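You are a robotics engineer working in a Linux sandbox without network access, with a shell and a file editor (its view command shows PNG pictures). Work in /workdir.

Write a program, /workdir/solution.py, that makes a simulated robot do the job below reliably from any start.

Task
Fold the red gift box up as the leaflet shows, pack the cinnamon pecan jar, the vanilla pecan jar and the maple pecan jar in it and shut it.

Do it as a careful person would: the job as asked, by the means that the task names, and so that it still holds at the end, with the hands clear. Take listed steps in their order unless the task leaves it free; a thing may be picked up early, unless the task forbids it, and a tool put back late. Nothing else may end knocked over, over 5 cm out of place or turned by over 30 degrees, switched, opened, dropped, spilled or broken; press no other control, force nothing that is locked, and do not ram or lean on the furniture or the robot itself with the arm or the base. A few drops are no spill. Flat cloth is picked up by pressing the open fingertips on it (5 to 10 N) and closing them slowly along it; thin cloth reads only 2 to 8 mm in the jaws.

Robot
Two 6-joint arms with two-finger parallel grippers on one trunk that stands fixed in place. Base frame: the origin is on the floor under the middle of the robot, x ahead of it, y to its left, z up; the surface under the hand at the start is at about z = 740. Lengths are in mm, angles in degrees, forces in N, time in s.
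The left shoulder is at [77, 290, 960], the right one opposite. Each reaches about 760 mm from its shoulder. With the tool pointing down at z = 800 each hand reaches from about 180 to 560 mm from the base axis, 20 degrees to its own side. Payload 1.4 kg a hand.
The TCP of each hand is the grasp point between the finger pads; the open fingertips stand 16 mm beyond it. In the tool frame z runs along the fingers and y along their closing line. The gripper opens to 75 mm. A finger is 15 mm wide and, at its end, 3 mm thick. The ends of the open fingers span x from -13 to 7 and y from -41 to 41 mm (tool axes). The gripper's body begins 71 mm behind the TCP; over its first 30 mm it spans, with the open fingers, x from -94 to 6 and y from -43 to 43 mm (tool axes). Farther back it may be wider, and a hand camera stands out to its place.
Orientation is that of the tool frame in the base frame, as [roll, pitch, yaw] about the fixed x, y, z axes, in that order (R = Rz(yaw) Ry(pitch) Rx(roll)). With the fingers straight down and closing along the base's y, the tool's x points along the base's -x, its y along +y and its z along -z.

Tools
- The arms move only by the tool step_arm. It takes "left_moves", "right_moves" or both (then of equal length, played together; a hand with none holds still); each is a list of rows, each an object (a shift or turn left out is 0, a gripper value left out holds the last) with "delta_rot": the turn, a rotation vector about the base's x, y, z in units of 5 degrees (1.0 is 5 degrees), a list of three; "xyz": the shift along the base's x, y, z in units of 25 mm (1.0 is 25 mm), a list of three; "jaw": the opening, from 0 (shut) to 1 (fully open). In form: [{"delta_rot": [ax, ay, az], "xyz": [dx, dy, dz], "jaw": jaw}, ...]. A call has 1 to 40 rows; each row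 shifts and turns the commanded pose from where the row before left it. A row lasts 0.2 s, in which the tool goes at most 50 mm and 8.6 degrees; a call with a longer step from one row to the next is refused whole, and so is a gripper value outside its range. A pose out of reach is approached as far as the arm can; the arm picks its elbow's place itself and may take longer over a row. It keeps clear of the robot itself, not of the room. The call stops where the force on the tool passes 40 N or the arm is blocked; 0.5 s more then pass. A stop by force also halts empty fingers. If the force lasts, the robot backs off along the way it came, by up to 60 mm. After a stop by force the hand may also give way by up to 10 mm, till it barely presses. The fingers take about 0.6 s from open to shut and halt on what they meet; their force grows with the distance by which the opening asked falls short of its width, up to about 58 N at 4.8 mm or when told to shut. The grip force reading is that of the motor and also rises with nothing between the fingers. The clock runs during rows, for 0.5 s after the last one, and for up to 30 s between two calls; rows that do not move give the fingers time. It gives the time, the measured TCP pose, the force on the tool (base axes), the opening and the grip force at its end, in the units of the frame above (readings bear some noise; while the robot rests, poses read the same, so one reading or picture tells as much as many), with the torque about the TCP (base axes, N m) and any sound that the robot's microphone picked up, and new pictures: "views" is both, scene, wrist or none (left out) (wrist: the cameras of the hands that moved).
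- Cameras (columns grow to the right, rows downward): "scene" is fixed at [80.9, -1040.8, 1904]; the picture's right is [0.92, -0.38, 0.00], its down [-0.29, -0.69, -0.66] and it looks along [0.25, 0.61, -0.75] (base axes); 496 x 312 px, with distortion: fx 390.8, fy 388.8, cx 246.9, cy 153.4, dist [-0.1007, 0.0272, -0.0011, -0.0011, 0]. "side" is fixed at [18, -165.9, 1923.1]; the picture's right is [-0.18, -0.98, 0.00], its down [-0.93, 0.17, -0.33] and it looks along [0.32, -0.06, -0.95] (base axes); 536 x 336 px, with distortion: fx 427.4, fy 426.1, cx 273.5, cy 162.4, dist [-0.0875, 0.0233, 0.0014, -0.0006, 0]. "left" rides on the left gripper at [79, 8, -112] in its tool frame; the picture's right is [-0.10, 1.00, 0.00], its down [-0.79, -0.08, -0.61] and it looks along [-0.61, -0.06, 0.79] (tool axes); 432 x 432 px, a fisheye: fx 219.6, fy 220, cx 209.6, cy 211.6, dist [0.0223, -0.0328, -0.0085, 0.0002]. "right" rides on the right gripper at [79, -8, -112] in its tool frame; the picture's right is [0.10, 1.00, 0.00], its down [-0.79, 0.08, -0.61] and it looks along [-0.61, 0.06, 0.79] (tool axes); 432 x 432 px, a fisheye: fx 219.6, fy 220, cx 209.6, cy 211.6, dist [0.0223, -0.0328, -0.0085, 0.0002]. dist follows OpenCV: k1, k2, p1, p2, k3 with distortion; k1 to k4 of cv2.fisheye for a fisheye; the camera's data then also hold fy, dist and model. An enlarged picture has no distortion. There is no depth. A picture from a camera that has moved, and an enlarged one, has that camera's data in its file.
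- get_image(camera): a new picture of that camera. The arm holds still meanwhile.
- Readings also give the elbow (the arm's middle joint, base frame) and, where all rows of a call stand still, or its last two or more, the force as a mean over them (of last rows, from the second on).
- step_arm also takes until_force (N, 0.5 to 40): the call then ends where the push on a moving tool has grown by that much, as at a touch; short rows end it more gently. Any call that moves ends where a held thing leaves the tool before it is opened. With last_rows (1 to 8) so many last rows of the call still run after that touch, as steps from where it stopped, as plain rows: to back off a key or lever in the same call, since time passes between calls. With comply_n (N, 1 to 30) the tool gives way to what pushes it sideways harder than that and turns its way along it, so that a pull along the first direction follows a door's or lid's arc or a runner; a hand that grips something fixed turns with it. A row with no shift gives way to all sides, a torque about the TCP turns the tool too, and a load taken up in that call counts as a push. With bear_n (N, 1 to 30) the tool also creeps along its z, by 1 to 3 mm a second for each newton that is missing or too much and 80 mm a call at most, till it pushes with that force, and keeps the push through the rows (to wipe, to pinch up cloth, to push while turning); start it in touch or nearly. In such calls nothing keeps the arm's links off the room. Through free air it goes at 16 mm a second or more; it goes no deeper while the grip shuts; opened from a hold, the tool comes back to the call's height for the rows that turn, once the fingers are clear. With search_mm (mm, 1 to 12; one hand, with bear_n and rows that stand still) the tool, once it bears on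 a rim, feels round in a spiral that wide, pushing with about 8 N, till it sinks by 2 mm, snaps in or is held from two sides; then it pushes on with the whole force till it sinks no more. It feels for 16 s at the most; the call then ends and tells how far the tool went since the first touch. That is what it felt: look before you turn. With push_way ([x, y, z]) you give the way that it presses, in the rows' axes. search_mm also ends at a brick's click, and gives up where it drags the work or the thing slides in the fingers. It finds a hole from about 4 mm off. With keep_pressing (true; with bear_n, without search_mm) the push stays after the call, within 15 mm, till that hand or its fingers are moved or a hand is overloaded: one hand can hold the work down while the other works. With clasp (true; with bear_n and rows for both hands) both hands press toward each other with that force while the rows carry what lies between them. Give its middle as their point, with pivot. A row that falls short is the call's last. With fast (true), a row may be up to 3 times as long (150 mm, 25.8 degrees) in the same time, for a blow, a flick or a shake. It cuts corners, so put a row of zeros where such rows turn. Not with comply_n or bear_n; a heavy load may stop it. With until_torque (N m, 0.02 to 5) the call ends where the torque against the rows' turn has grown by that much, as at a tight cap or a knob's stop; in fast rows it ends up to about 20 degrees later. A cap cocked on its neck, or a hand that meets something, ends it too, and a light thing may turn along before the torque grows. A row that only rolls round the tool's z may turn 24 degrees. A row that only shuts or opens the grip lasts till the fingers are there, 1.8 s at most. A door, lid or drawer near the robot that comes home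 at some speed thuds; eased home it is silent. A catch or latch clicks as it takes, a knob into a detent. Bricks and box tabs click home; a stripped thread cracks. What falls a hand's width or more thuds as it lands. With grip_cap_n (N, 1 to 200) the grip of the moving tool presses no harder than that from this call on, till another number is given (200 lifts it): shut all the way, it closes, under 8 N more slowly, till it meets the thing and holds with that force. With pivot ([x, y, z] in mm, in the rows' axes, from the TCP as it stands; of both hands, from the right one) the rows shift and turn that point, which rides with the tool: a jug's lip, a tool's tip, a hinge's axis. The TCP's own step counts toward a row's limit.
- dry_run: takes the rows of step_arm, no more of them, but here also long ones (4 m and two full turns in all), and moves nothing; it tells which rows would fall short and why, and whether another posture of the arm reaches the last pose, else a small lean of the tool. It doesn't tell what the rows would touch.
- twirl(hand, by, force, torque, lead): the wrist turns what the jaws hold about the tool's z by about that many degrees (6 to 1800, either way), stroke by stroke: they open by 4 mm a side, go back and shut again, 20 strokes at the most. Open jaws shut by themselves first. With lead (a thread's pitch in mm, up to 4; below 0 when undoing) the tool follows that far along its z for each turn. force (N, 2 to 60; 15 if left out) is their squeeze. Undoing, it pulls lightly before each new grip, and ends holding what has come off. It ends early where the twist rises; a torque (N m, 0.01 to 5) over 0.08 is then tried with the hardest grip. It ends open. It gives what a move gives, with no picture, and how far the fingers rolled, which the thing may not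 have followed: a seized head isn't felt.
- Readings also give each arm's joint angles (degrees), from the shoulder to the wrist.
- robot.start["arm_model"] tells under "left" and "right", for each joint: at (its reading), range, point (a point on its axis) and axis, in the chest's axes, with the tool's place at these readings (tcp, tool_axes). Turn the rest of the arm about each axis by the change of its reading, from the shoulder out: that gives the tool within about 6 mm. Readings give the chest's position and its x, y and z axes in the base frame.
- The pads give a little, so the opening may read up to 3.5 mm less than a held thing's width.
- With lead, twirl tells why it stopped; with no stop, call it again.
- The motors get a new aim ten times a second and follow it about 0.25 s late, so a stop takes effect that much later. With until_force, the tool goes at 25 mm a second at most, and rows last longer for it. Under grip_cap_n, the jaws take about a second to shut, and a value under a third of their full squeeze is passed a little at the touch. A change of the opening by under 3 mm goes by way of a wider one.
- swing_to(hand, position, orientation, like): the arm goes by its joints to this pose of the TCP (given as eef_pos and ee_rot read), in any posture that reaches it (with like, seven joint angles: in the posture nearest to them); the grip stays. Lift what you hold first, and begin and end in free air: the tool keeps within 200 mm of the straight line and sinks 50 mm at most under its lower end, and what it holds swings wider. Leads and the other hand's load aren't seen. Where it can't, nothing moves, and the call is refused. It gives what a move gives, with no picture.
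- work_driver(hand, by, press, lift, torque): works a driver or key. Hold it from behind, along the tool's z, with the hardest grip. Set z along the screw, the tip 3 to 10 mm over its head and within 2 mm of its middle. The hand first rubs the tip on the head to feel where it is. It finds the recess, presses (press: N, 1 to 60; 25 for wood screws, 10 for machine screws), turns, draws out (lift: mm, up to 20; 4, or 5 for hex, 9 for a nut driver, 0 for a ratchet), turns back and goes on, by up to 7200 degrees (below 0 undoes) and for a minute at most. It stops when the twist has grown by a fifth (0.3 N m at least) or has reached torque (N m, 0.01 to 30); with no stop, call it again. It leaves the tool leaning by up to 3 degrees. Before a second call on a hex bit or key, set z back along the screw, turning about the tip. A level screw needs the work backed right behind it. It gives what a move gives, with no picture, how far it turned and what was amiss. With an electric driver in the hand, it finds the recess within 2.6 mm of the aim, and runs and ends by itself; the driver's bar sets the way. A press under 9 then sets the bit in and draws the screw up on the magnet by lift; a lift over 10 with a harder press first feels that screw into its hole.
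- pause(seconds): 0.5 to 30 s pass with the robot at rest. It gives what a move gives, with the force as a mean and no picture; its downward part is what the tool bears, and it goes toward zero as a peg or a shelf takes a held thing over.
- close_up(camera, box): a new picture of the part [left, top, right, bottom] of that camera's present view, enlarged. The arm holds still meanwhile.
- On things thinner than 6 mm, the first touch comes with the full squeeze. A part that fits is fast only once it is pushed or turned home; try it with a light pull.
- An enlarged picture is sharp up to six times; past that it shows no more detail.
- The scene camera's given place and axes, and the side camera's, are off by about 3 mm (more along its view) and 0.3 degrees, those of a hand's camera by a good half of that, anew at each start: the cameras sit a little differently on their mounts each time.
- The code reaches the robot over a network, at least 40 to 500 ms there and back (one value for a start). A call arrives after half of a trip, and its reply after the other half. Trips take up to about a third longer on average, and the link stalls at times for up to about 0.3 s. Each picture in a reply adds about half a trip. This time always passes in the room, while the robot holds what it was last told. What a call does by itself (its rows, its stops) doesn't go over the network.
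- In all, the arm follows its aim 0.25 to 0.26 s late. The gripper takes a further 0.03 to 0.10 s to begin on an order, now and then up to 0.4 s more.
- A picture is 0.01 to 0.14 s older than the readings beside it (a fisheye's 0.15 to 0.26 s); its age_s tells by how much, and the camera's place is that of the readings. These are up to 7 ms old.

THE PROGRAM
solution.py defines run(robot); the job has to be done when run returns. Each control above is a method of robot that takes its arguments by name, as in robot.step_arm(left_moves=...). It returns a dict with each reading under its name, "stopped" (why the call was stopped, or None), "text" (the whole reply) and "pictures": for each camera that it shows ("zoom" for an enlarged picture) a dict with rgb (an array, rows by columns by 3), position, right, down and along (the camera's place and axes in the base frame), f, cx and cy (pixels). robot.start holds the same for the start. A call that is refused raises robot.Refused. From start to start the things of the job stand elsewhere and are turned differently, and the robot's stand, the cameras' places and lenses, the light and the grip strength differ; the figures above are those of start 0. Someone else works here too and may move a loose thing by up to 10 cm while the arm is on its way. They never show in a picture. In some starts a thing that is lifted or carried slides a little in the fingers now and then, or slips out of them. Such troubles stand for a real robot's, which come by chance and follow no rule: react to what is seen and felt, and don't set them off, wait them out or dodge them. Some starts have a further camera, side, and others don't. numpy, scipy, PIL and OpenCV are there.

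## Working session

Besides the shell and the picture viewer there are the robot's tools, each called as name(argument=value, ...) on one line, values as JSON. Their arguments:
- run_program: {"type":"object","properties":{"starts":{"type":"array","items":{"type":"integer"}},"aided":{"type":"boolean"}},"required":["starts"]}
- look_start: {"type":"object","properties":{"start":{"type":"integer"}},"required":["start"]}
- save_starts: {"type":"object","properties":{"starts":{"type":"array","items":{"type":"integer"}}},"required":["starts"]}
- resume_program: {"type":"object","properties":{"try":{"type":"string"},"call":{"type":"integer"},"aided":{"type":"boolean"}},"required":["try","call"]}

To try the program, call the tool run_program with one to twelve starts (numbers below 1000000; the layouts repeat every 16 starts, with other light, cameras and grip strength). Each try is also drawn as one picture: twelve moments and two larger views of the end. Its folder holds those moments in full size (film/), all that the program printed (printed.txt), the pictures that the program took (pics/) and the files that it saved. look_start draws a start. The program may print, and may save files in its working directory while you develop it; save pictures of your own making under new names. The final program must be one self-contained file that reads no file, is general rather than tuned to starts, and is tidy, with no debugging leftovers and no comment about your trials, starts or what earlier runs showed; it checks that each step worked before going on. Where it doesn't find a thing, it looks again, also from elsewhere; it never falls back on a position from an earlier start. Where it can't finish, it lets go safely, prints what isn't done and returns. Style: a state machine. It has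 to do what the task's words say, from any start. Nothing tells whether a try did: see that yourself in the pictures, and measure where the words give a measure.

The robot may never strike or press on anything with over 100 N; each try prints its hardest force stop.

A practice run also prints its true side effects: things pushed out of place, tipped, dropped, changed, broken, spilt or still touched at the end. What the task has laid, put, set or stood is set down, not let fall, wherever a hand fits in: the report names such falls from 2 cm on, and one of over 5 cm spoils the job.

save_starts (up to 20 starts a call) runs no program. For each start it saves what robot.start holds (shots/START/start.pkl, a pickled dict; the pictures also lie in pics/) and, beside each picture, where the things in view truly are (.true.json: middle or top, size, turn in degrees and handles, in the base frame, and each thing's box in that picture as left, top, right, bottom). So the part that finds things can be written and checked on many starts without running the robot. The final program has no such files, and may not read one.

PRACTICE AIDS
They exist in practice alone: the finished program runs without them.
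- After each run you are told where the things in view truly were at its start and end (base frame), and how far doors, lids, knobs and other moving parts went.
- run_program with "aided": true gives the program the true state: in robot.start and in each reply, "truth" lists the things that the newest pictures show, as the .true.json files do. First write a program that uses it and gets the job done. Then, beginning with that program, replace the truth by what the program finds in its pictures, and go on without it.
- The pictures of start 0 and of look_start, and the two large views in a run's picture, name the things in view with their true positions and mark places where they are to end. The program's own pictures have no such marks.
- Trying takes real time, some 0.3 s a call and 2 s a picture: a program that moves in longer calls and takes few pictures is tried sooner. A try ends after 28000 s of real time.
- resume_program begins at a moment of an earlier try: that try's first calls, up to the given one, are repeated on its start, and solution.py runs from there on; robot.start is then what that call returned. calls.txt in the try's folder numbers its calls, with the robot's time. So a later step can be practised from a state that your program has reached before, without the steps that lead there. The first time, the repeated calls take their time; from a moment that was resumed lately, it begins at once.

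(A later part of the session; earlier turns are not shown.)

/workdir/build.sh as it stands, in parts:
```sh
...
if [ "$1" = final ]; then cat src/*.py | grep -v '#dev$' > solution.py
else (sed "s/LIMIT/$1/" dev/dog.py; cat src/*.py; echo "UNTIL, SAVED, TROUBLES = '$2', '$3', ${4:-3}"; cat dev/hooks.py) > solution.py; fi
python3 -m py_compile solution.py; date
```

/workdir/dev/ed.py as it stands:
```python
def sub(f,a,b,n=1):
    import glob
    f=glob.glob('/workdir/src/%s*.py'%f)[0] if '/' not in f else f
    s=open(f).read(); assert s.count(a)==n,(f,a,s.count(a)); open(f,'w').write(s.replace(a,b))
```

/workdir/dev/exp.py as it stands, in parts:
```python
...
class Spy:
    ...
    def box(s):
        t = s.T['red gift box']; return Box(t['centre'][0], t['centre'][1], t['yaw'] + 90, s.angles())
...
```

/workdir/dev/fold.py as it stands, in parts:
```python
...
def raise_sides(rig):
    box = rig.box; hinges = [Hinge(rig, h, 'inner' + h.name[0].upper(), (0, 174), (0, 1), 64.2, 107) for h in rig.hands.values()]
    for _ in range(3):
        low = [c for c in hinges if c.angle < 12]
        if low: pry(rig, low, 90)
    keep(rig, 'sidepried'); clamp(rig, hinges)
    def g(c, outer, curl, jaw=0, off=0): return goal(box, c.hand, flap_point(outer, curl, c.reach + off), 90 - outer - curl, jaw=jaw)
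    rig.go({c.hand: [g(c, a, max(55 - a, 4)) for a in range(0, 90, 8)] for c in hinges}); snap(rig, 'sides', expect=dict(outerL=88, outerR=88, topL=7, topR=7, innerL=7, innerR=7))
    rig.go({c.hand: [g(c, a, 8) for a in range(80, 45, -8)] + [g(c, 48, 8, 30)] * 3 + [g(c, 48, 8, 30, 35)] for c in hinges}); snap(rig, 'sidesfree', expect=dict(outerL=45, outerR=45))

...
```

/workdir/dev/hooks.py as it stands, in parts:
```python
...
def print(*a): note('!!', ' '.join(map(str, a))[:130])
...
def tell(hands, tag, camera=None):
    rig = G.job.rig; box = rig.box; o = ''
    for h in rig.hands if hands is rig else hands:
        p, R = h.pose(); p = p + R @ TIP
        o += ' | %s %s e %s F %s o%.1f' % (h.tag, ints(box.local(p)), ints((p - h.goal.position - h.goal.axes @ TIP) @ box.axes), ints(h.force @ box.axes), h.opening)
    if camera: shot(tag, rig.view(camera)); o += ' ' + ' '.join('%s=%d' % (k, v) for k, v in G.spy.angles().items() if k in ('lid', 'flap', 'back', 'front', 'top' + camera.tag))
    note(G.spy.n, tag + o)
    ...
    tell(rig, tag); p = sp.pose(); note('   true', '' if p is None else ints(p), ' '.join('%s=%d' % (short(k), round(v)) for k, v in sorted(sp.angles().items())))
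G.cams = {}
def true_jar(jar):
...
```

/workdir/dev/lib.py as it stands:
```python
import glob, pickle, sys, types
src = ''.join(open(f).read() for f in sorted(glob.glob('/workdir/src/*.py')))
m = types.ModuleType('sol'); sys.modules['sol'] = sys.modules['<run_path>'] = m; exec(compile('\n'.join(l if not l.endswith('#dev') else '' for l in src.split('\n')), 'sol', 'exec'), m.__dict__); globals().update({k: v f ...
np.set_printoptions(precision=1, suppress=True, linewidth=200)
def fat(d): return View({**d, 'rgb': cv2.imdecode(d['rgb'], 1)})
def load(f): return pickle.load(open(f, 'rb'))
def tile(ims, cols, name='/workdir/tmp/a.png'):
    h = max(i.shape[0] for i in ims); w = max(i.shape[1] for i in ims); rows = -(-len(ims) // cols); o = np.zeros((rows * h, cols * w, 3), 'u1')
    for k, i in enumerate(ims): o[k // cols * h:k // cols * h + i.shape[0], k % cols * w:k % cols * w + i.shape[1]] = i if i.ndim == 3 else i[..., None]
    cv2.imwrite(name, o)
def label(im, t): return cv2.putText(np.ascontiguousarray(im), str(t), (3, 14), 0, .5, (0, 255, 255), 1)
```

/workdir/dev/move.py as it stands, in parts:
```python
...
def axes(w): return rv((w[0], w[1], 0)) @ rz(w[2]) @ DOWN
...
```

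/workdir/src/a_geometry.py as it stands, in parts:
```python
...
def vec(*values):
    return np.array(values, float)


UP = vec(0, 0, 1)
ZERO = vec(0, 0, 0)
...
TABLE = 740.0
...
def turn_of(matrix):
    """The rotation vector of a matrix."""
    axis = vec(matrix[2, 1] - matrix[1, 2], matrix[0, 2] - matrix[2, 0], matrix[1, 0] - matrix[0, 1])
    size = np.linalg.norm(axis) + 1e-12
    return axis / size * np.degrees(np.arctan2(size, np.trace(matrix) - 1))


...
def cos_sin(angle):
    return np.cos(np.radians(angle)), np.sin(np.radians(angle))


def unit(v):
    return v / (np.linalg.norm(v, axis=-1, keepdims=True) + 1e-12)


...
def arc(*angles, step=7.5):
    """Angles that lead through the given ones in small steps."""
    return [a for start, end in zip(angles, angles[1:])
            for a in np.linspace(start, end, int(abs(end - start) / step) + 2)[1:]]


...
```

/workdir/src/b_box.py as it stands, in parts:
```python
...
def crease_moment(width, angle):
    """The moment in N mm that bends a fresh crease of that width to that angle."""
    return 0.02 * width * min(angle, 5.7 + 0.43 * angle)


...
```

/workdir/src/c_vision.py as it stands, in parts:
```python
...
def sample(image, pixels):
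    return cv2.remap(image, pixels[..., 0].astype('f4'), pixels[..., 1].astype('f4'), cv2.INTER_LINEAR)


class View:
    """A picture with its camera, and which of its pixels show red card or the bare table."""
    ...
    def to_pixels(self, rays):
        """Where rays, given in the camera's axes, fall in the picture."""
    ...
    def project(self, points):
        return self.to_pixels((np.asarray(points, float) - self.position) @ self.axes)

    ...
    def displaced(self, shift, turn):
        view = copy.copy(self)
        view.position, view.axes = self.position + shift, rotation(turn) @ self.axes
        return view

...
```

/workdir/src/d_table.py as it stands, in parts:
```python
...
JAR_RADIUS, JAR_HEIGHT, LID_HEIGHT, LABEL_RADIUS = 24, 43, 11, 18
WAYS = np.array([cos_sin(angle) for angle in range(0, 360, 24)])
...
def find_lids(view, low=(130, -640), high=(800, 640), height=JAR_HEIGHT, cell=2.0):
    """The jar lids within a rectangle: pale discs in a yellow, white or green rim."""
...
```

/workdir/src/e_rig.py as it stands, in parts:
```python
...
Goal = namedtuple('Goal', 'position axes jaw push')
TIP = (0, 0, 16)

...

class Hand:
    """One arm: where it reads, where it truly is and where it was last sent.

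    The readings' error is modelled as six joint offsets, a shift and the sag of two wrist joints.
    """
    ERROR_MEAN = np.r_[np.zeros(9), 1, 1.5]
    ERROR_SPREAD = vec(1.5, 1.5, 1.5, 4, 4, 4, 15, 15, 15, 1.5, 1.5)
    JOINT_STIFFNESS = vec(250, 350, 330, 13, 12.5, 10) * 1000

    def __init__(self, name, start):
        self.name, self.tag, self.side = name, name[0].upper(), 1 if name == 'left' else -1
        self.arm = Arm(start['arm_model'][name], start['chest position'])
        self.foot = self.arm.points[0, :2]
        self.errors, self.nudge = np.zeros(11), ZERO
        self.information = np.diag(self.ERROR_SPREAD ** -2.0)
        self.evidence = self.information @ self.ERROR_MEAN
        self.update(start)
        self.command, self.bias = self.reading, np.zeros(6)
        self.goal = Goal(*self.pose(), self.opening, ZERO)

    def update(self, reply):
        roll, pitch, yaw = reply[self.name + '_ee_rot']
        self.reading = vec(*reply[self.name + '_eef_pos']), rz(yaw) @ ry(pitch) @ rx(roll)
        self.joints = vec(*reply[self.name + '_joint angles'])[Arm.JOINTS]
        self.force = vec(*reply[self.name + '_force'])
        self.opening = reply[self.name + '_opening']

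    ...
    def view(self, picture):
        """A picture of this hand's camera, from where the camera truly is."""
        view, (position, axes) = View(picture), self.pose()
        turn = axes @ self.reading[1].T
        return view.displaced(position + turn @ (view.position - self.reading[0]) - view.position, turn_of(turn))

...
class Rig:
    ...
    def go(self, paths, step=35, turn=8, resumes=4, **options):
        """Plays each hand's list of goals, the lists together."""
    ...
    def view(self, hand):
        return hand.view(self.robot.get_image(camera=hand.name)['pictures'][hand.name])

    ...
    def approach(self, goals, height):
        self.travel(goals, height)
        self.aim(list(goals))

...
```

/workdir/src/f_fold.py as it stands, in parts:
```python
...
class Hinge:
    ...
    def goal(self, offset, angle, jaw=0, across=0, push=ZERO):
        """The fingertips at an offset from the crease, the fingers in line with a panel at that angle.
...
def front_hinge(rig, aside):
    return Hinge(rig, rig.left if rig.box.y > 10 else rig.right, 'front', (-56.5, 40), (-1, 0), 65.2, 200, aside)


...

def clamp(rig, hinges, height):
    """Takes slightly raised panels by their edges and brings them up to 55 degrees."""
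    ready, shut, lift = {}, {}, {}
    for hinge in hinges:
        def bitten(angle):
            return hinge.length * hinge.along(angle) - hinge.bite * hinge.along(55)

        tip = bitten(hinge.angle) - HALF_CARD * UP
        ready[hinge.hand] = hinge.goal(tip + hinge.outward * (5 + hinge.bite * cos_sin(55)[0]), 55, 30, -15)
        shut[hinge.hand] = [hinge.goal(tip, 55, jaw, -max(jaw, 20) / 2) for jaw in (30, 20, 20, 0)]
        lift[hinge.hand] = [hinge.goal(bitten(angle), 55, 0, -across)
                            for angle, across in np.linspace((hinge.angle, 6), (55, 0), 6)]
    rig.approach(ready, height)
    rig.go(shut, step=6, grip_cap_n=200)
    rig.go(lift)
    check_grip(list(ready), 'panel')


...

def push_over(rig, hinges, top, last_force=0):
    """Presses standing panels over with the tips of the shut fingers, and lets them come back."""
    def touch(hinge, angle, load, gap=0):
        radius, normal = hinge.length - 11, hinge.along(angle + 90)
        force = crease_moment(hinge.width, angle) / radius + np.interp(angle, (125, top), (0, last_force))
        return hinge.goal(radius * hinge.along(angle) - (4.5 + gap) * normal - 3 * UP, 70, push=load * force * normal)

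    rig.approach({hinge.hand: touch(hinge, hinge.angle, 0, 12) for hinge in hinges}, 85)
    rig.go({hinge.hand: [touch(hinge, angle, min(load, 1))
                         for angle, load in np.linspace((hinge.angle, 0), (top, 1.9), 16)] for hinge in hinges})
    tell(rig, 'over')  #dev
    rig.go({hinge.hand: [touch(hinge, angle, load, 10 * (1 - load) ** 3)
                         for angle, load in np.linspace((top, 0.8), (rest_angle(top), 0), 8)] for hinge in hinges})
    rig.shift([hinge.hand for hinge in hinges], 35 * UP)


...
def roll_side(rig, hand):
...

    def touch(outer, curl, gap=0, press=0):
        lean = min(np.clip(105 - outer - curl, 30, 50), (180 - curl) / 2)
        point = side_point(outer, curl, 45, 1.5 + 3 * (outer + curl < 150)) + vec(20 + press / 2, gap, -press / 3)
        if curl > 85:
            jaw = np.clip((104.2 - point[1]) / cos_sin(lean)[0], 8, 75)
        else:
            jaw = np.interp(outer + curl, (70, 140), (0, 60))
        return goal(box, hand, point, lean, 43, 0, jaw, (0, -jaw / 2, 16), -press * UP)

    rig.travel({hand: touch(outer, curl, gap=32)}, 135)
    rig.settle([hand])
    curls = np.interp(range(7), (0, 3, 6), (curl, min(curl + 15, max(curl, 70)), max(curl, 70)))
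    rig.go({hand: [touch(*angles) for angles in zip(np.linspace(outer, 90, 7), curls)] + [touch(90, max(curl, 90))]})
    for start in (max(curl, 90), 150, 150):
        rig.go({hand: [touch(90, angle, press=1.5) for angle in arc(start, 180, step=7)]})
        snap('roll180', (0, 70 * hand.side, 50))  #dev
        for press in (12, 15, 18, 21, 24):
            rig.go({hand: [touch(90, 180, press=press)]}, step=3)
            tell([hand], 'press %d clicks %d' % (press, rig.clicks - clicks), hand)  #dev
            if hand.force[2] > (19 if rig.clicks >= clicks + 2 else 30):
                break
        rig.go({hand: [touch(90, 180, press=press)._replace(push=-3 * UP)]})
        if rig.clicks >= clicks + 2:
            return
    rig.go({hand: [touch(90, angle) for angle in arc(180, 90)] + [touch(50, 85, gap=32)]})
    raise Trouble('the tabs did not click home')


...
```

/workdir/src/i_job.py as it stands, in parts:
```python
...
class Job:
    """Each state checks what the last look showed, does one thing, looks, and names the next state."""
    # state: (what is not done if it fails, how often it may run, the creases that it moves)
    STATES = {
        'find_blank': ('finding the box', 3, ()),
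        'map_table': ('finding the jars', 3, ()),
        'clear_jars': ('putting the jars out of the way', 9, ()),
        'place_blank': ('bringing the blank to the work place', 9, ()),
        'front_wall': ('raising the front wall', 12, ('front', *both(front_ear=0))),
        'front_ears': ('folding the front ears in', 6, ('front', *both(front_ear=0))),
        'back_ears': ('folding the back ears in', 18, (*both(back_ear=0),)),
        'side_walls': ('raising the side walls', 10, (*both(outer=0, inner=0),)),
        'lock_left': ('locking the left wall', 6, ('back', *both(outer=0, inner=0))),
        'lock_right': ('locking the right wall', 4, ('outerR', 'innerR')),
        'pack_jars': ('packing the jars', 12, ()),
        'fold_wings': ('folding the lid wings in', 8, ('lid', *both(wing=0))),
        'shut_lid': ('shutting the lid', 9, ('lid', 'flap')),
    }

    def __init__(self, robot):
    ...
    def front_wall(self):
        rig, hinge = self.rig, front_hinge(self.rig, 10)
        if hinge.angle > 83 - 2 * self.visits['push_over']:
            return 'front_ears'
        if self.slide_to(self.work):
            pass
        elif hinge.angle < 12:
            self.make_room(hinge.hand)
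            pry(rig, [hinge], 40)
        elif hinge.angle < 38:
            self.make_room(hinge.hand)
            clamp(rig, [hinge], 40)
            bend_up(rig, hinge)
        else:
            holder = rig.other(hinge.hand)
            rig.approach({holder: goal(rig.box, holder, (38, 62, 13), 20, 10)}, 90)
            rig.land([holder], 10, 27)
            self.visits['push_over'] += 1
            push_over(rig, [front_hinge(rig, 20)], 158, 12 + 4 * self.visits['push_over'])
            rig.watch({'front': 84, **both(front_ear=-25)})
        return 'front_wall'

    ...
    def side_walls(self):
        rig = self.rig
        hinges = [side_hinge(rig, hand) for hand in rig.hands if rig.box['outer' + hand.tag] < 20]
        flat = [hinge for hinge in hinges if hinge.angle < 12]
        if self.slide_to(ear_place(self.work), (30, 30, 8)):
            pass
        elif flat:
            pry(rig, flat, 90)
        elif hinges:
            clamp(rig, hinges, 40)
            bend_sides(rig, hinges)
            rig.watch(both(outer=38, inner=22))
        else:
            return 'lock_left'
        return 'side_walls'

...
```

View /workdir/tmp/a.png

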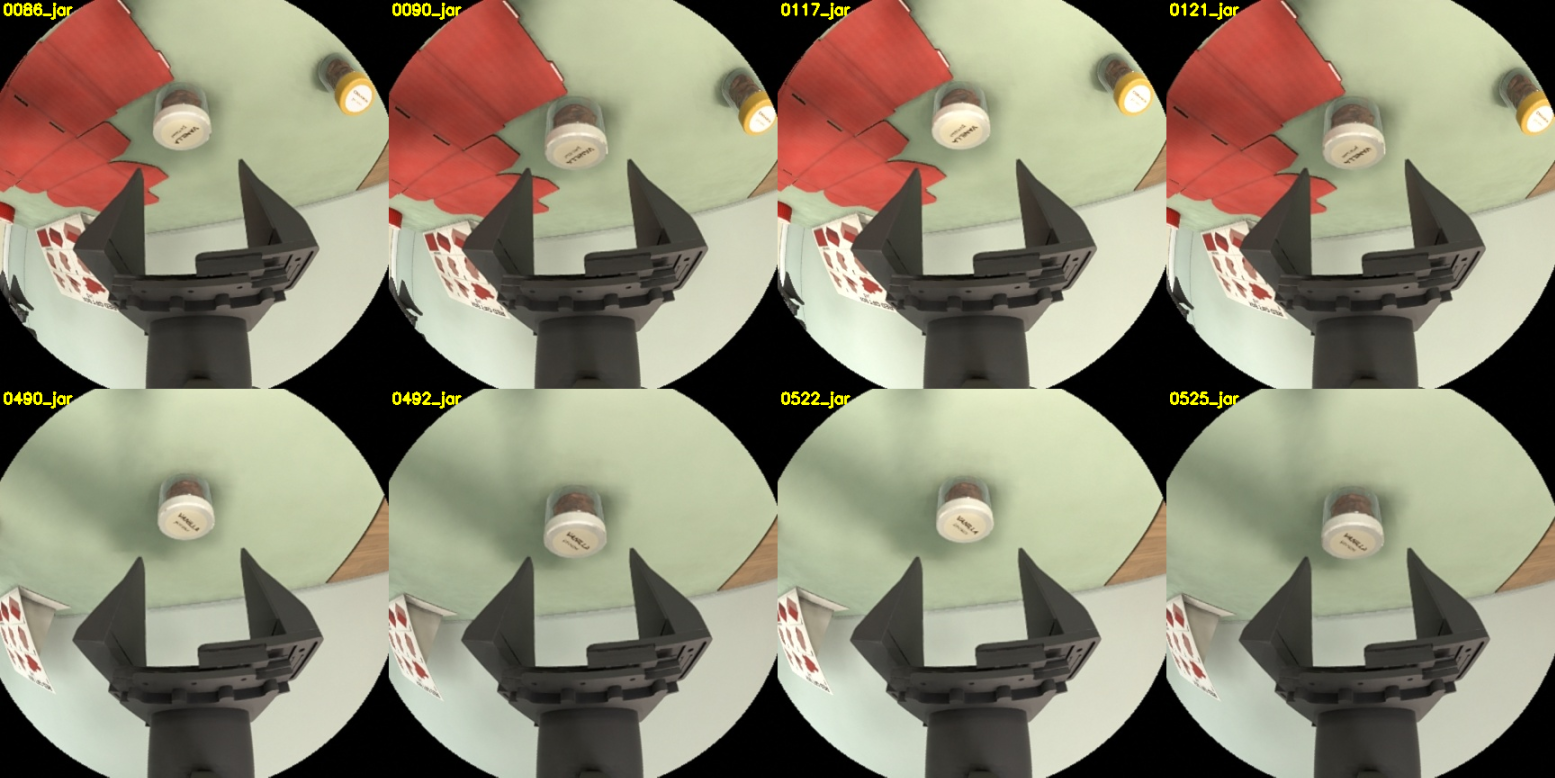

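```bash
cd /workdir && sed -n 1,75p src/c_vision.py; grep -h "slid" runs/068_start*/log.txt | head -0; python3 - <<'EOF'
import sys; sys.path.insert(0,'dev')
from lib import *
import re
ims=[]
for s in range(16):
    st=load(f'shots/{s}/start.pkl')
    for n in ('left','right'):
        h=Hand(n,st); v=View(st['pictures'][n]); p,R=h.reading
        if s in (1,7,9,12):
          for sg in (1,-1):
            u=v.project(p+R@vec(6.5,sg*h.opening/2,16)); c=np.round(u).astype(int)
            im=cv2.resize(v.rgb[c[1]-15:c[1]+35,c[0]-20:c[0]+20,::-1].astype('u1'),None,fx=4,fy=4,interpolation=cv2.INTER_NEAREST)
            for q in ((6.5,0,16),(-7,0,16),(6.5,3,16),(6.5,8.5,-12),(-20,0,1)):
                u=v.project(p+R@vec(q[0],sg*(h.opening/2+q[1]),q[2])); cv2.circle(im,tuple(np.round((u-c+(20,15)+.5)*4).astype(int)),2,(0,255,255),-1)
            ims.append(label(im,f'{s}{n[0]}{sg}'))
tile(ims,8)
EOF
```

```text
# ---------------------------------------------------------------- seeing the box

def sample(image, pixels):
    return cv2.remap(image, pixels[..., 0].astype('f4'), pixels[..., 1].astype('f4'), cv2.INTER_LINEAR)


class View:
    """A picture with its camera, and which of its pixels show red card or the bare table."""

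    def __init__(self, picture):
        self.rgb = np.asarray(picture['rgb']).astype('f4')
        self.position = vec(*picture['position'])
        u, _, vt = np.linalg.svd(np.array([picture['right'], picture['down'], picture['along']], float).T)
        self.axes = u @ vt
        self.focal = vec(picture['f'], picture.get('fy', picture['f']))
        self.centre = vec(picture['cx'], picture['cy'])
        self.fisheye = picture.get('model') == 'fisheye'
        self.distortion = vec(*picture.get('dist', np.zeros(5)))

        red, green, blue = cv2.split(self.rgb)
        light = red + green + blue + 30
        self.excess = red - 2 * green + blue
        self.redness = self.excess / light
        tint = cv2.blur(np.dstack([self.redness, (red - blue) / light]), (3, 3))
        greenish = (tint[..., 0] < -0.03) & (light > 270)
        table_tint = np.median(tint[greenish], 0) if greenish.any() else vec(-0.1, 0)
        self.card = (tint[..., 0] > 0.17) & (light > 70)
        self.lit = light > 230
        self.table = (np.abs(tint - table_tint + (0.015, 0)) < (0.045, 0.07)).all(-1) & self.lit
        self.table_pallor = np.median(self.rgb[self.table].min(1)) if self.table.any() else 120

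    def to_pixels(self, rays):
        """Where rays, given in the camera's axes, fall in the picture."""
        k = self.distortion
        if self.fisheye:
            radius = np.hypot(rays[..., 0], rays[..., 1]) + 1e-9
            angle = np.minimum(np.arctan2(radius, rays[..., 2]), 1.35)
            bent = angle * np.polyval([*k[::-1], 1], angle ** 2)
            return rays[..., :2] * (bent / radius)[..., None] * self.focal + self.centre
        depth = np.maximum(rays[..., 2], 1e-3)
        x, y = rays[..., 0] / depth, rays[..., 1] / depth
        square = np.minimum(x * x + y * y, 2.5)
        gain = np.polyval([k[4], k[1], k[0], 1], square)
        return np.stack([x * gain + 2 * k[2] * x * y + k[3] * (square + 2 * x * x),
                         y * gain + 2 * k[3] * x * y + k[2] * (square + 2 * y * y)], -1) * self.focal + self.centre

    def project(self, points):
        return self.to_pixels((np.asarray(points, float) - self.position) @ self.axes)

    def rays(self, pixels):
        """The pixels' lines of sight in the base frame."""
        def ray(plane):
            if not self.fisheye:
                return unit(np.c_[plane, np.ones(len(plane))])
            angle = np.linalg.norm(plane, axis=1, keepdims=True)
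            return np.c_[unit(plane) * np.sin(angle), np.cos(angle)]

        plane = (pixels - self.centre) / self.focal
        for _ in range(8):
            plane = plane + (pixels - self.to_pixels(ray(plane))) / self.focal
        return ray(plane) @ self.axes.T

    def displaced(self, shift, turn):
        view = copy.copy(self)
        view.position, view.axes = self.position + shift, rotation(turn) @ self.axes
        return view

    def silhouette(self, outline):
        """The half-size mask of the panels with these outline points."""
        mask = np.zeros(self.card[::2, ::2].shape, np.uint8)
        for polygon in np.split(np.round(self.project(outline) * 8).astype('i4'), EDGE_SPLITS):
            cv2.fillPoly(mask, [polygon], 1, shift=4)
        return mask.astype(bool)
```

View /workdir/tmp/a.png

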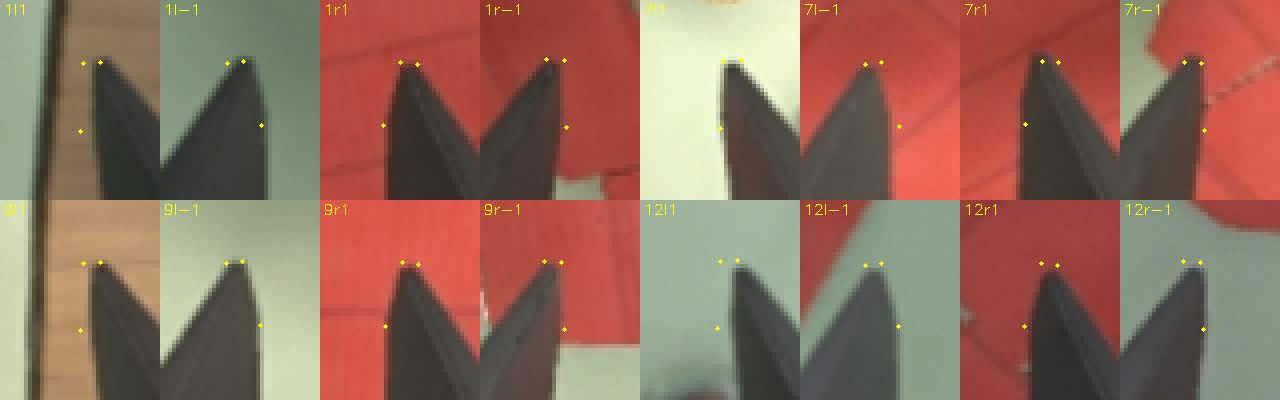

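```bash
cd /workdir && cat > dev/t_mount.py <<'EOF'
import sys; sys.path.insert(0,'/workdir/dev')
from lib import *
import re
def mount(h, picture, C):
    view, (position, axes) = View(picture), h.reading
    shifts = np.stack(np.meshgrid(*(np.arange(-m, m, s) for m, s in ((4, .25), (4, .25), (9, .5)))), -1).reshape(32, -1, 3)
    light = cv2.GaussianBlur(view.rgb.max(-1), (0, 0), 0.8); score = 0
    for side in (1, -1):
        corners = (position + (C + (0, h.opening / 2, 0)) * (1, side, 1) @ axes.T - view.position) @ view.axes
        for a, b in zip(corners, corners[1:]):
            along = unit(view.to_pixels(b) - view.to_pixels(a)); out = side * vec(along[1], -along[0])
            for p in np.linspace(a, b, 7)[1:-1]:
                px = view.to_pixels(p - shifts); score = score + sample(light, px + out) - sample(light, px - out)
    return shifts.reshape(-1, 3)[score.argmax()], score.max() / 30
C = np.array(eval(sys.argv[1])); M=[]
for s in range(16):
    st=load(f'/workdir/shots/{s}/start.pkl'); o=''
    try: z=re.findall(r'[LR] \S+,(\S+) e \S+ F \S+,(\S+) ',[l for l in open(f'/workdir/runs/068_start{s}/log.txt') if 'slid' in l][0])
    except Exception: z=['','']
    for n,zz in zip(('left','right'),z):
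        m,sc=mount(Hand(n,st),st['pictures'][n],C); M.append(m); o+=' | %s %d dz %.1f touch %s'%(m,sc,-(.79*m[2]-.61*m[1]),zz)
    print(s,o)
print(np.mean(M,0),np.std(M,0))
EOF
python3 dev/t_mount.py "[(-30,1,-11),(-10,1,12),(6.5,0.5,15.5),(6.5,3.5,15.5),(6.5,9,-12)]"
```

```text
0  | [-1.8 -1.8  0. ] 77 dz -1.1 touch ('2', '8') | [-0.5  0.2 -3. ] 69 dz 2.5 touch ('4', '12')
1  | [-1.8  1.  -2.5] 62 dz 2.6 touch  | [ 0.2  0.  -1.5] 75 dz 1.2 touch 
2  | [-1.2 -0.8 -4.5] 72 dz 3.1 touch ('4', '11') | [ 0.5 -1.2 -1. ] 69 dz 0.0 touch ('2', '11')
3  | [ 1.2 -1.5 -2.5] 101 dz 1.1 touch ('1', '11') | [ 2.5 -0.8 -0.5] 67 dz -0.1 touch ('3', '10')
4  | [-1.   0.  -4.5] 76 dz 3.6 touch  | [ 3.8 -2.2 -3. ] 75 dz 1.0 touch 
5  | [ 1.2  0.  -2.5] 71 dz 2.0 touch ('4', '7') | [-1.8  0.5 -0.5] 64 dz 0.7 touch ('2', '11')
6  | [ 1.8 -0.2  0.5] 72 dz -0.5 touch ('2', '12') | [-2.2  0.5 -2. ] 64 dz 1.9 touch ('3', '7')
7  | [ 0.5 -0.2 -2. ] 99 dz 1.4 touch ('4', '8') | [ 0.5  2.2 -7. ] 79 dz 6.9 touch ('8', '6')
8  | [ 3.  -1.  -2.5] 94 dz 1.4 touch  | [-1.5 -1.8 -2. ] 86 dz 0.5 touch 
9  | [-1.   0.2 -1.5] 93 dz 1.3 touch  | [ 0.2  0.  -3. ] 89 dz 2.4 touch 
10  | [-0.5 -0.5 -2.5] 66 dz 1.7 touch  | [ 1.  0. -3.] 74 dz 2.4 touch 
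11  | [ 2.8 -0.8 -3.5] 85 dz 2.3 touch  | [-0.8  0.8 -5. ] 67 dz 4.4 touch 
12  | [-1.2 -1.2  0.5] 70 dz -1.2 touch  | [-0.8 -0.8 -3.5] 62 dz 2.3 touch 
13  | [ 1.  -0.8 -2. ] 66 dz 1.1 touch  | [ 0.2 -0.5 -3. ] 74 dz 2.1 touch 
14  | [ 0.  -1.2 -1.5] 52 dz 0.4 touch  | [ 1.  -0.5 -6. ] 79 dz 4.4 touch 
15  | [ 2.2 -1.  -1.5] 72 dz 0.6 touch  | [ 1.2  0.2 -2.5] 68 dz 2.1 touch 
[ 0.3 -0.4 -2.5] [1.5 0.9 1.7]
```

```bash
cd /workdir && cat > dev/prys.py <<'EOF'
import sys,glob,re
for d in sorted(sum((glob.glob('/workdir/runs/%s_*'%a) for a in sys.argv[1:]),[])):
    o=[];cur=[]
    for l in open(d+'/log.txt'):
        if 'rocked' in l: cur.append('+'.join('%d'%round(float(x)) for x in re.findall(r' o([\d.]+)',l)))
        elif cur and ' look ' in l: o.append(' '.join(cur)+'>'+' '.join(re.findall(r'(\w+=-?\d+)',l)).replace('inner','').replace('front','f')); cur=[]
    print(d[14:],' | '.join(o))
EOF
python3 dev/prys.py 069 073; grep -h " over |" runs/073_start{2,9,12}/log.txt | cut -c1-130; awk '/^# .* lock_left/{p=1} p' runs/073_start12/log.txt | grep -v 'every row\| at .* true' | cut -c1-150
```

```text
069_start1 
069_start12 54 52 53>f=5 | 62 60 58>f=21 | 50 49 48>beL=15 | 52 47 40>feR=77 beR=8 | 52 48 48>feR=77 beR=19 | 56+53 58+57 57+58>L=11 R=7 feR=77 | 59+55 59+56 58+58>L=16 R=9 feR=77 | 61 58 58>R=19 feR=77
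069_start4 
069_start7 63 60 60>f=18
069_start9 53 61 61>f=15 | 52 49 48>beL=16 | 51 48 48>beR=17 | 60+57 60+58 60+60>L=12 R=11 | 59+60 59+59 58+58>L=17 R=17
073_start1 52 52 56>f=1 | 57 61 60>f=12
073_start12 54 61 58>f=16 | 51 48 48>beL=17 | 50 50 49>feR=87 beR=17 | 51+52 59+61 59+59>L=12 R=16 feR=87 | 62 60 59>L=20 feR=87
073_start2 53 53 56>f=5 | 62 61 59>f=16 | 52 49 48>feL=87 beL=16 | 49 40 40>feR=90 beR=6 | 49 49 48>feR=90 beR=15 | 51+51 60+59 60+59>L=11 feL=86 R=11 feR=90 | 59+59 59+59 59+59>L=15 feL=86 R=16 feR=90
073_start4 
073_start7 52 61 60>f=14 | 60 60 59>f=20
073_start9 52 53 56>f=0 | 53 53 60>f=12 | 50 49 46>beL=14 | 48 40 40>beR=6 | 48 48 40>beR=7 | 49 47 48>beR=12 | 52+60 59+59 59+58>L=11 R=14 | 59 58 58>L=19
  139 over | L 34,66,-2 e -4,4,-3 F 1,0,24 o0.0 | R -17,-46,20 e -9,-6,-3 F -13,1,28 o0.0
  157 over | L 33,65,-1 e -5,3,-6 F 0,1,24 o0.1 | R -6,-46,21 e 2,-6,-2 F -5,3,15 o0.0
  270 over | L 79,62,10 e -3,2,2 F -5,4,9 o0.0 | R 79,-63,9 e -3,-3,1 F -4,-4,8 o0.0
  153 over | L 35,67,-2 e -3,5,-4 F -1,0,25 o0.0 | R -19,-46,21 e -11,-6,-2 F -12,1,29 o0.2
  170 over | L 34,65,-1 e -4,3,-6 F 1,0,24 o0.1 | R -9,-46,19 e -1,-6,-4 F -8,1,22 o0.1
  301 over | L 81,64,10 e -1,4,2 F -3,5,14 o0.0 | R 80,-62,10 e -2,-2,2 F -4,-6,11 o0.2
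  169 over | L -13,48,23 e -5,8,0 F -12,1,26 o0.0 | R 34,-66,-3 e -4,-4,-6 F 0,0,24 o0.1
  186 over | L -8,43,21 e -1,3,-2 F -3,-2,16 o0.0 | R 33,-65,-2 e -5,-3,-5 F 1,0,24 o0.1
  281 over | L 80,61,9 e -2,1,0 F -1,1,2 o0.0 | R 79,-61,8 e -3,-1,-1 F -3,-2,5 o0.0
# 339 lock_left t=530 real=812
  342 aim  err 12,10,0 R170/0.95(0,-1,-2) L255/0.99(0,2,-2) 
  347 grip right back ear | R 98,-100,29 e 1,0,1 F -3,-1,1 o1.9
  350 grip left back ear | L 57,100,49 e 0,0,1 F 1,-1,3 o1.8
  356 look 427,0,1 err 12,9,0 L144/0.99(0,-2,2) R226/0.93(-2,1,1) 
  360 grip right ears | R 4,-100,15 e 0,0,1 F -1,0,10 o2.0
  363 look 427,-1,1 err 12,8,0 L164/0.99(0,0,-1) 
  369 press 12 clicks 0 | L 19,97,16 e -7,-2,-1 F 0,-2,10 o9.9 topL=56
  371 press 15 clicks 0 | L 17,98,10 e -11,-2,-7 F 1,-2,9 o9.7 topL=58
  373 press 18 clicks 0 | L 14,99,7 e -15,-1,-8 F 2,-1,17 o9.3 topL=60
   > 374 stopped in row 1 (left hand): the held thing left the tool; the commanded pose is now the measured one
  376 press 21 clicks 0 | L 12,99,5 e -18,0,-10 F 3,-3,21 o9.3 topL=64
  378 press 24 clicks 0 | L 11,100,2 e -21,1,-12 F 0,-3,24 o9.3 topL=66
   > 380 stopped in row 6 (left hand): the held thing left the tool; the commanded pose is now the measured one
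  383 press 12 clicks 0 | L 9,101,9 e -17,1,-8 F -1,-1,7 o9.8 topL=62
  385 press 15 clicks 0 | L 8,101,8 e -19,1,-9 F 0,-4,13 o9.7 topL=66
  387 press 18 clicks 0 | L 7,102,6 e -22,2,-10 F -1,-3,18 o9.7 topL=68
  389 press 21 clicks 0 | L 4,102,4 e -26,3,-11 F -4,-2,26 o9.8 topL=69
  391 press 24 clicks 0 | L 1,104,0 e -31,5,-13 F -4,-2,25 o9.8 topL=70
   > 393 stopped in row 6 (left hand): the held thing left the tool; the commanded pose is now the measured one
  396 press 12 clicks 0 | L 14,100,13 e -12,1,-4 F -3,2,10 o8.9 topL=62
  398 press 15 clicks 0 | L 13,101,10 e -14,1,-6 F -1,0,11 o8.9 topL=62
  400 press 18 clicks 0 | L 12,101,7 e -17,1,-8 F -1,-1,14 o8.9 topL=67
  402 press 21 clicks 0 | L 11,101,5 e -19,2,-10 F -3,0,20 o9.4 topL=78
   > 403 heard: click, click
  404 press 24 clicks 2 | L 9,103,2 e -23,4,-12 F -3,-2,24 o9.4 topL=80
  411 look 434,1,-2 err 13,11,-1 L300/0.98(0,-1,0) R259/0.89(1,1,1) back=82 outerL=88/90 outerR=37
# 411 lock_left t=620 real=963
# 411 lock_right t=620 real=963
  414 aim  err 13,11,-1 L187/0.98(1,3,1) 
  420 look 426,0,0 err 10,10,0 L123/0.99(-1,2,0) R276/0.89(0,-2,-1) 
   > 425 stopped in row 13 (right hand): the held thing left the tool; the commanded pose is now the measured one
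  428 press 12 clicks 0 | R 12,-103,10 e -14,-4,-8 F -8,0,26 o9.7 topR=74 front=85
  430 press 15 clicks 0 | R 10,-105,5 e -17,-5,-11 F -7,0,27 o9.7 topR=78 front=85
   > 431 heard: click, click
  432 press 18 clicks 2 | R 8,-106,3 e -21,-6,-12 F -8,1,30 o9.7 topR=79 front=85
  439 look 424,-2,1 err 8,13,-1 L288/0.96(0,-2,1) R251/0.90(-1,2,1) back=82 outerL=87/90 outerR=88/90
# 439 lock_right t=662 real=1018
# 439 pack_jars t=662 real=1018
  452 jar | L 131,385,14 e 1,0,1 F 0,0,2 o47.1
  453 jar | L 130,385,73 e 0,0,-3 F 2,0,-3 o47.1
   > 454 stopped in row 11 (left hand): the held thing left the tool; the commanded pose is now the measured one
  455 jar | L -19,250,89 e 1,2,-2 F 4,0,-1 o0.3
  !! packing the jars: the jar is not in the fingers
# 455 pack_jars t=686 real=1040
  458 trouble | L -19,250,89 e 1,2,-2 F 4,0,-1 o0.3 | R -81,-332,193 e -14,-6,-7 F 0,0,0 o0.0
  465 look 423,-3,1 err 7,12,-1 L290/0.96(-1,0,0) R267/0.91(0,0,0) 
  474 jars maple 270,-474 (259,-480,761) cinnamon 469,314 (464,298,761) vanilla 399,459 (393,445,761)
  477 look 423,-3,1 err 7,12,-1 L288/0.96(0,1,0) R276/0.91(0,0,0) 
  inside {}
# 477 pack_jars t=709 real=1067
  487 jar | L 59,313,12 e 0,0,-1 F -1,-1,3 o47.3
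  488 jar | L 59,314,73 e -1,2,-3 F 0,-1,-3 o47.3
  489 jar | L -20,250,87 e 0,3,-3 F 4,0,-2 o46.8
  490 jar | L 0,-61,91 e -2,2,0 F -5,4,-1 o46.8
  491 aim  err 7,12,-1 L64/0.99(-3,1,-4) 
  496 jar | L 1,-62,17 e -1,1,3 F 1,-1,8 o47.4
  501 look 422,-1,1 err 6,14,-1 L285/0.96(0,-1,2) R271/0.91(-1,1,0) 
  inside {'cinnamon': array([  1.9, -60.9,   0. ])}
# 501 pack_jars t=744 real=1108
  512 jar | L -13,462,12 e 0,-1,0 F 0,0,-1 o47.5
  513 jar | L -15,462,73 e -2,-1,-3 F 0,0,-4 o47.5
  514 jar | L -20,249,89 e 0,2,-2 F -3,0,-2 o47.5
  515 jar | L -2,-9,90 e -4,-2,-1 F -4,3,-2 o47.5
  516 aim  err 6,14,-1 L52/0.99(-1,2,-2) 
  519 jar | L 2,-6,17 e 0,2,3 F -4,5,10 o47.5
  524 look 422,0,1 err 6,15,-1 L291/0.96(1,-1,3) R252/0.90(-1,1,0) 
  inside {'cinnamon': array([  2.4, -61.3,   0. ]), 'vanilla': array([ 4.5, -4.5,  0. ])}
# 524 pack_jars t=778 real=1145
  540 jar | R -154,-469,12 e 0,0,-1 F 0,0,5 o46.8
  541 jar | R -157,-468,72 e -2,1,-4 F 1,0,-3 o46.8
  542 jar | R -19,-249,90 e 1,-2,-1 F -3,0,-1 o46.8
  543 jar | R 1,63,88 e -1,0,-3 F -4,-4,0 o46.8
  544 aim  err 6,15,-1 R66/1.00(3,-1,-3) 
  549 jar | R 2,63,16 e 0,0,2 F 0,-1,1 o46.8
  554 look 423,0,2 err 7,15,0 L284/0.94(1,0,1) R293/0.85(-1,0,2) 
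  inside {'cinnamon': array([  2.4, -62.2,   0. ]), 'vanilla': array([ 5.2, -6.1,  0. ]), 'maple': array([ 4.5, 47. ,  0. ])}
# 554 pack_jars t=820 real=1179
# 554 fold_wings t=820 real=1179
# END stopped t=820 real=1179 cpu=21
```

```bash
cd /workdir && for s in 2 9; do echo == $s; grep -E "press|heard|grip right ears" runs/073_start$s/log.txt | cut -c1-110; done; ls runs/073_start{2,9,12}/s*.pkl | tr '\n' ' ' | sed 's/runs.073_start//g; s/.pkl//g' | cut -c1-1200; grep -h "^# .* \(lock_left\|fold_wings\|pack_jars\)" runs/073_start{2,9}/log.txt
```

```text
== 2
  352 grip right ears | R 3,-101,13 e -1,-1,-1 F -2,0,7 o2.6
  367 press 12 clicks 0 | L 17,99,12 e -9,0,-6 F 1,-2,10 o14.2 topL=63
   > 368 heard: click, click
  369 press 15 clicks 2 | L 14,101,8 e -14,2,-8 F 1,0,16 o9.6 topL=82
  371 press 18 clicks 2 | L 13,102,7 e -16,3,-9 F 0,0,21 o9.6 topL=84
   > 393 heard: click, click
  394 press 12 clicks 2 | R 8,-100,6 e -18,0,-11 F -2,0,21 o12.0 topR=82 front=86
== 9
  378 grip right ears | R 5,-98,16 e 1,2,2 F -2,-1,8 o1.9
  388 press 12 clicks 0 | L 18,101,12 e -8,1,-5 F -1,-3,7 o10.0 topL=58
  390 press 15 clicks 0 | L 17,101,10 e -11,2,-7 F 2,-2,14 o10.0 topL=69
   > 391 heard: click, click
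  392 press 18 clicks 2 | L 15,102,7 e -14,3,-9 F -2,-1,20 o10.0 topL=80
  416 press 12 clicks 0 | R 10,-100,15 e -16,0,-3 F 2,4,9 o10.2 topR=73 front=86
  418 press 15 clicks 0 | R 8,-100,11 e -20,0,-6 F 2,3,13 o10.2 topR=77 front=86
   > 419 heard: click, click
  420 press 18 clicks 2 | R 5,-101,7 e -24,-2,-9 F 0,0,24 o10.2 topR=80 front=86
12/s0 12/s112 12/s127 12/s146 12/s157 12/s16 12/s174 12/s191 12/s211 12/s231 12/s243 12/s262 12/s275 12/s286 12/s29 12/s306 12/s325 12/s339 12/s411 12/s439 12/s455 12/s477 12/s501 12/s524 12/s554 12/s64 12/s70 12/s83 12/s97 2/s0 2/s111 2/s125 2/s144 2/s16 2/s162 2/s180 2/s199 2/s213 2/s233 2/s251 2/s263 2/s275 2/s29 2/s296 2/s319 2/s332 2/s378 2/s401 2/s427 2/s457 2/s487 2/s53 2/s59 2/s74 2/s92 9/s0 9/s108 9/s127 9/s141 9/s158 9/s16 9/s175 9/s194 9/s213 9/s225 9/s246 9/s263 9/s284 9/s29 9/s295 9/s306 9/s325 9/s344 9/s356 9/s399 9/s427 9/s454 9/s462 9/s484 9/s492 9/s51 9/s514 9/s525 9/s72 9/s78 9/s91 
# 332 lock_left t=488 real=714
# 378 lock_left t=547 real=795
# 401 pack_jars t=581 real=840
# 427 pack_jars t=614 real=872
# 457 pack_jars t=650 real=910
# 487 pack_jars t=687 real=942
# 487 fold_wings t=687 real=942
# 356 lock_left t=594 real=876
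# 399 lock_left t=660 real=976
# 427 pack_jars t=702 real=1033
# 454 pack_jars t=741 real=1074
# 462 pack_jars t=753 real=1084
# 484 pack_jars t=778 real=1114
# 492 pack_jars t=790 real=1123
# 514 pack_jars t=816 real=1151
# 525 pack_jars t=830 real=1161
```

```bash
cd /workdir && python3 - <<'EOF'
import sys; sys.path.insert(0,'dev')
from ed import sub
sub('e','''class Hand:
''','''FINGER_OUTLINE = np.array([(-30, 0.4, -11), (-10, 0.4, 12), (6.5, -0.1, 15.5), (6.5, 2.9, 15.5), (6.5, 8.4, -12)])


def find_mount(view, position, axes, opening):
    """How far a hand's camera sits off its given place, in its own axes, by where it sees the open fingers."""
    steps = np.linspace(-1, 1, 37)
    shifts = np.stack(np.meshgrid(5 * steps, 4 * steps, 8 * steps), -1).reshape(len(steps), -1, 3)
    light, contrast = cv2.GaussianBlur(view.rgb.max(-1), (0, 0), 0.8), 0
    for side in (1, -1):
        outline = (FINGER_OUTLINE + (0, opening / 2, 0)) * (1, side, 1)
        corners = (position + outline @ axes.T - view.position) @ view.axes
        for start, end in zip(corners, corners[1:]):
            outward = side * unit(view.to_pixels(end) - view.to_pixels(start))[::-1] * (1, -1)
            for point in np.linspace(start, end, 7)[1:-1]:
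                pixels = view.to_pixels(point - shifts)
                contrast = contrast + sample(light, pixels + outward) - sample(light, pixels - outward)
    return shifts.reshape(-1, 3)[contrast.argmax()]


class Hand:
''')
sub('e','''        self.update(start)
''','''        self.update(start)
        self.mount = find_mount(View(start['pictures'][name]), *self.reading, self.opening)
''')
sub('e','''        return view.displaced(position + turn @ (view.position - self.reading[0]) - view.position, turn_of(turn))''','''        lens = position + turn @ (view.position + view.axes @ self.mount - self.reading[0])
        return view.displaced(lens - view.position, turn_of(turn))''')
sub('e','TIP = (0, 0, 16)','TIP, PALM_EDGE = (0, 0, 16), (6, 0, -71)')
sub('dev/hooks.py','G.cams = {}','G.cams = {}; Hand.mount = ZERO')
sub('f','''def push_over(rig, hinges, top, last_force=0):''','''def push_over(rig, hinges, top, last_force=0):''')
sub('f','''        radius, normal = hinge.length - 11, hinge.along(angle + 90)
        force = crease_moment(hinge.width, angle) / radius + np.interp(angle, (125, top), (0, last_force))
        return hinge.goal(radius * hinge.along(angle) - (4.5 + gap) * normal - 3 * UP, 70, push=load * force * normal)

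    rig.approach({hinge.hand: touch(hinge, hinge.angle, 0, 12) for hinge in hinges}, 85)
    rig.go({hinge.hand: [touch(hinge, angle, min(load, 1))
                         for angle, load in np.linspace((hinge.angle, 0), (top, 1.9), 16)] for hinge in hinges})''','''        radius, normal = hinge.length - 11, hinge.along(angle + 90)
        force = crease_moment(hinge.width, angle) / radius + np.interp(angle, (125, 150), (0, last_force))
        offset = radius * hinge.along(angle) - 4.5 * normal - 3 * UP + gap * hinge.outward
        return hinge.goal(offset, 70, push=load * force * normal)

    rig.approach({hinge.hand: touch(hinge, hinge.angle, 0, 17) for hinge in hinges}, 85)
    rig.go({hinge.hand: [touch(hinge, angle, min(load, 1))
                         for angle, load in np.linspace((hinge.angle, 0), (top, 1.9), 26)] for hinge in hinges})''')
sub('i',"158, 12 + 4 * self.visits['push_over'])","158, 18)")
sub('i',"clamp(rig, [hinge], 40)","clamp(rig, [hinge])",2)
sub('i',"clamp(rig, hinges, 40)","clamp(rig, hinges)")
sub('f',"def clamp(rig, hinges, height):","def clamp(rig, hinges):")
sub('f',"rig.approach(ready, height)","rig.approach(ready, 65)")
sub('i',"rig, hinge = self.rig, front_hinge(self.rig, 10)","rig, hinge = self.rig, front_hinge(self.rig, np.interp(self.rig.box.x, (410, 450), (3, 10)))")
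sub('i',"front wall', 12","front wall', 16"); sub('i',"ears in', 18","ears in', 22"); sub('i',"side walls', 10","side walls', 14")
sub('f','''    def touch(outer, curl, gap=0, press=0):''','''    def touch(outer, curl, gap=0):''')
sub('f','''vec(20 + press / 2, gap, -press / 3)''','''vec(20, gap, 0)''')
sub('f','''cos_sin(lean)[0], 8, 75)''','''cos_sin(lean)[0], 9.5, 75)''')
sub('f','''(0, -jaw / 2, 16), -press * UP)

''','''(0, -jaw / 2, 16), -1.5 * (curl > 90) * UP)

    def press(force):
        return goal(box, hand, (-38, 100, 68), 0, 47, 0, 9.5, PALM_EDGE, -0.7 * force * UP)

''')
a=open('src/f_fold.py').read()
i=a.index('    for start in (max(curl, 90), 150, 150):'); j=a.index("        if rig.clicks >= clicks + 2:\n            return")
a=a[:i]+'''    for start in (max(curl, 90), 150, 150):
        rig.go({hand: [touch(90, angle) for angle in arc(start, 180, step=7)]})
        for force in (16, 20, 24, 28, 32, 36):
            rig.go({hand: [press(force)]}, step=3)
            tell([hand], 'press %d clicks %d' % (force, rig.clicks - clicks), hand)  #dev
            if hand.force[2] > (19 if rig.clicks >= clicks + 2 else 32):
                break
        rig.go({hand: [press(4)]})
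'''+a[j:]
open('src/f_fold.py','w').write(a)
EOF
python3 - <<'EOF'
import sys; sys.path.insert(0,'/workdir/dev')
from lib import *
for f in sorted(glob.glob('/workdir/runs/073_start*/*_jar.pkl')):
    v,spot=load(f); view=fat(v); middle=vec(*spot,TABLE+JAR_HEIGHT)
    L=[l for l in find_lids(view,spot-60,spot+60,cell=1.) if np.linalg.norm(l.spot-spot)<22]
    if L: middle[:2]=L[0].spot
    def ring(image, radius): return sample(image, view.project(middle + radius * np.c_[WAYS, np.zeros(len(WAYS))])[None])[0]
    lab, rim = ring(view.rgb, LABEL_RADIUS - 3.5), ring(view.rgb, JAR_RADIUS - 3); paper=np.median(lab,0)
    if not L or L[0].jar=='vanilla': print(f[18:],len(L),paper,'even %.2f %.2f'%(np.sort(lab.min(1))[3]/paper.min(),np.sort(ring(view.rgb, 8)[:, 1])[9]/paper[1]),'pal',view.table_pallor,'rim',np.median(rim,0),'stand %.2f'%ring((view.table | view.card).astype('f4'), JAR_RADIUS + 9).mean())
EOF
```

```text
start1/0060_jar.pkl 1 [174.1 173.2 148.9] even 0.96 0.99 pal 122.0 rim [157.7 162.1 149.2] stand 0.87
start1/0065_jar.pkl 1 [165.7 164.4 140.4] even 0.99 1.00 pal 124.0 rim [149.7 152.8 142.1] stand 0.87
start12/0507_jar.pkl 1 [239.5 239.1 215.8] even 0.99 0.98 pal 158.0 rim [227.6 232.2 221.6] stand 0.82
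start12/0509_jar.pkl 1 [220.2 221.8 200.6] even 0.96 1.01 pal 159.0 rim [210.5 216.  204. ] stand 0.81
start2/0435_jar.pkl 1 [220.8 203.7 166.7] even 0.98 0.98 pal 140.0 rim [207.  193.8 169.8] stand 0.87
start2/0440_jar.pkl 1 [198.2 180.1 147.4] even 0.97 0.96 pal 131.0 rim [176.6 164.5 144.5] stand 0.87
start4/0058_jar.pkl 1 [225.  209.  170.7] even 0.96 1.01 pal 162.0 rim [206.  198.7 173.6] stand 0.87
start4/0060_jar.pkl 0 [205.  189.2 154.7] even 0.97 1.00 pal 161.0 rim [183.5 175.4 152.6] stand 0.87
start4/0086_jar.pkl 1 [214.4 199.1 162.1] even 0.98 1.00 pal 155.0 rim [198.  190.2 165.8] stand 0.87
start4/0090_jar.pkl 0 [201.6 186.6 152. ] even 0.97 0.98 pal 159.0 rim [182. 174. 153.] stand 0.87
start4/0117_jar.pkl 1 [234.9 218.9 178.2] even 0.96 0.99 pal 170.0 rim [217.6 208.1 182.8] stand 0.87
start4/0121_jar.pkl 0 [205.9 191.9 156.7] even 0.97 0.99 pal 163.0 rim [188.1 179.  155.5] stand 0.87
start9/0036_jar.pkl 1 [215.5 202.5 168.5] even 0.96 0.97 pal 151.0 rim [196.8 189.6 171.4] stand 0.79
start9/0040_jar.pkl 1 [194.9 181.9 151.9] even 0.97 1.00 pal 146.0 rim [174.7 169.  150.6] stand 0.80
start9/0459_jar.pkl 1 [211.8 197.5 163.8] even 0.99 0.99 pal 154.0 rim [195.3 188.1 168.3] stand 0.87
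start9/0462_jar.pkl 0 [200.  186.2 155. ] even 0.99 1.00 pal 159.0 rim [184.5 178.  154.7] stand 0.87
start9/0490_jar.pkl 1 [216.9 203.  169. ] even 0.98 0.98 pal 158.0 rim [201.3 194.9 174.5] stand 0.87
start9/0492_jar.pkl 0 [195.6 183.  153.4] even 0.98 0.99 pal 153.0 rim [177.  170.7 152.3] stand 0.89
start9/0522_jar.pkl 1 [224.1 209.7 173.7] even 0.99 1.00 pal 164.0 rim [206.9 201.5 180.8] stand 0.87
start9/0525_jar.pkl 0 [193.4 181.4 152.5] even 0.98 1.01 pal 152.0 rim [179.  171.4 151.3] stand 0.89
```

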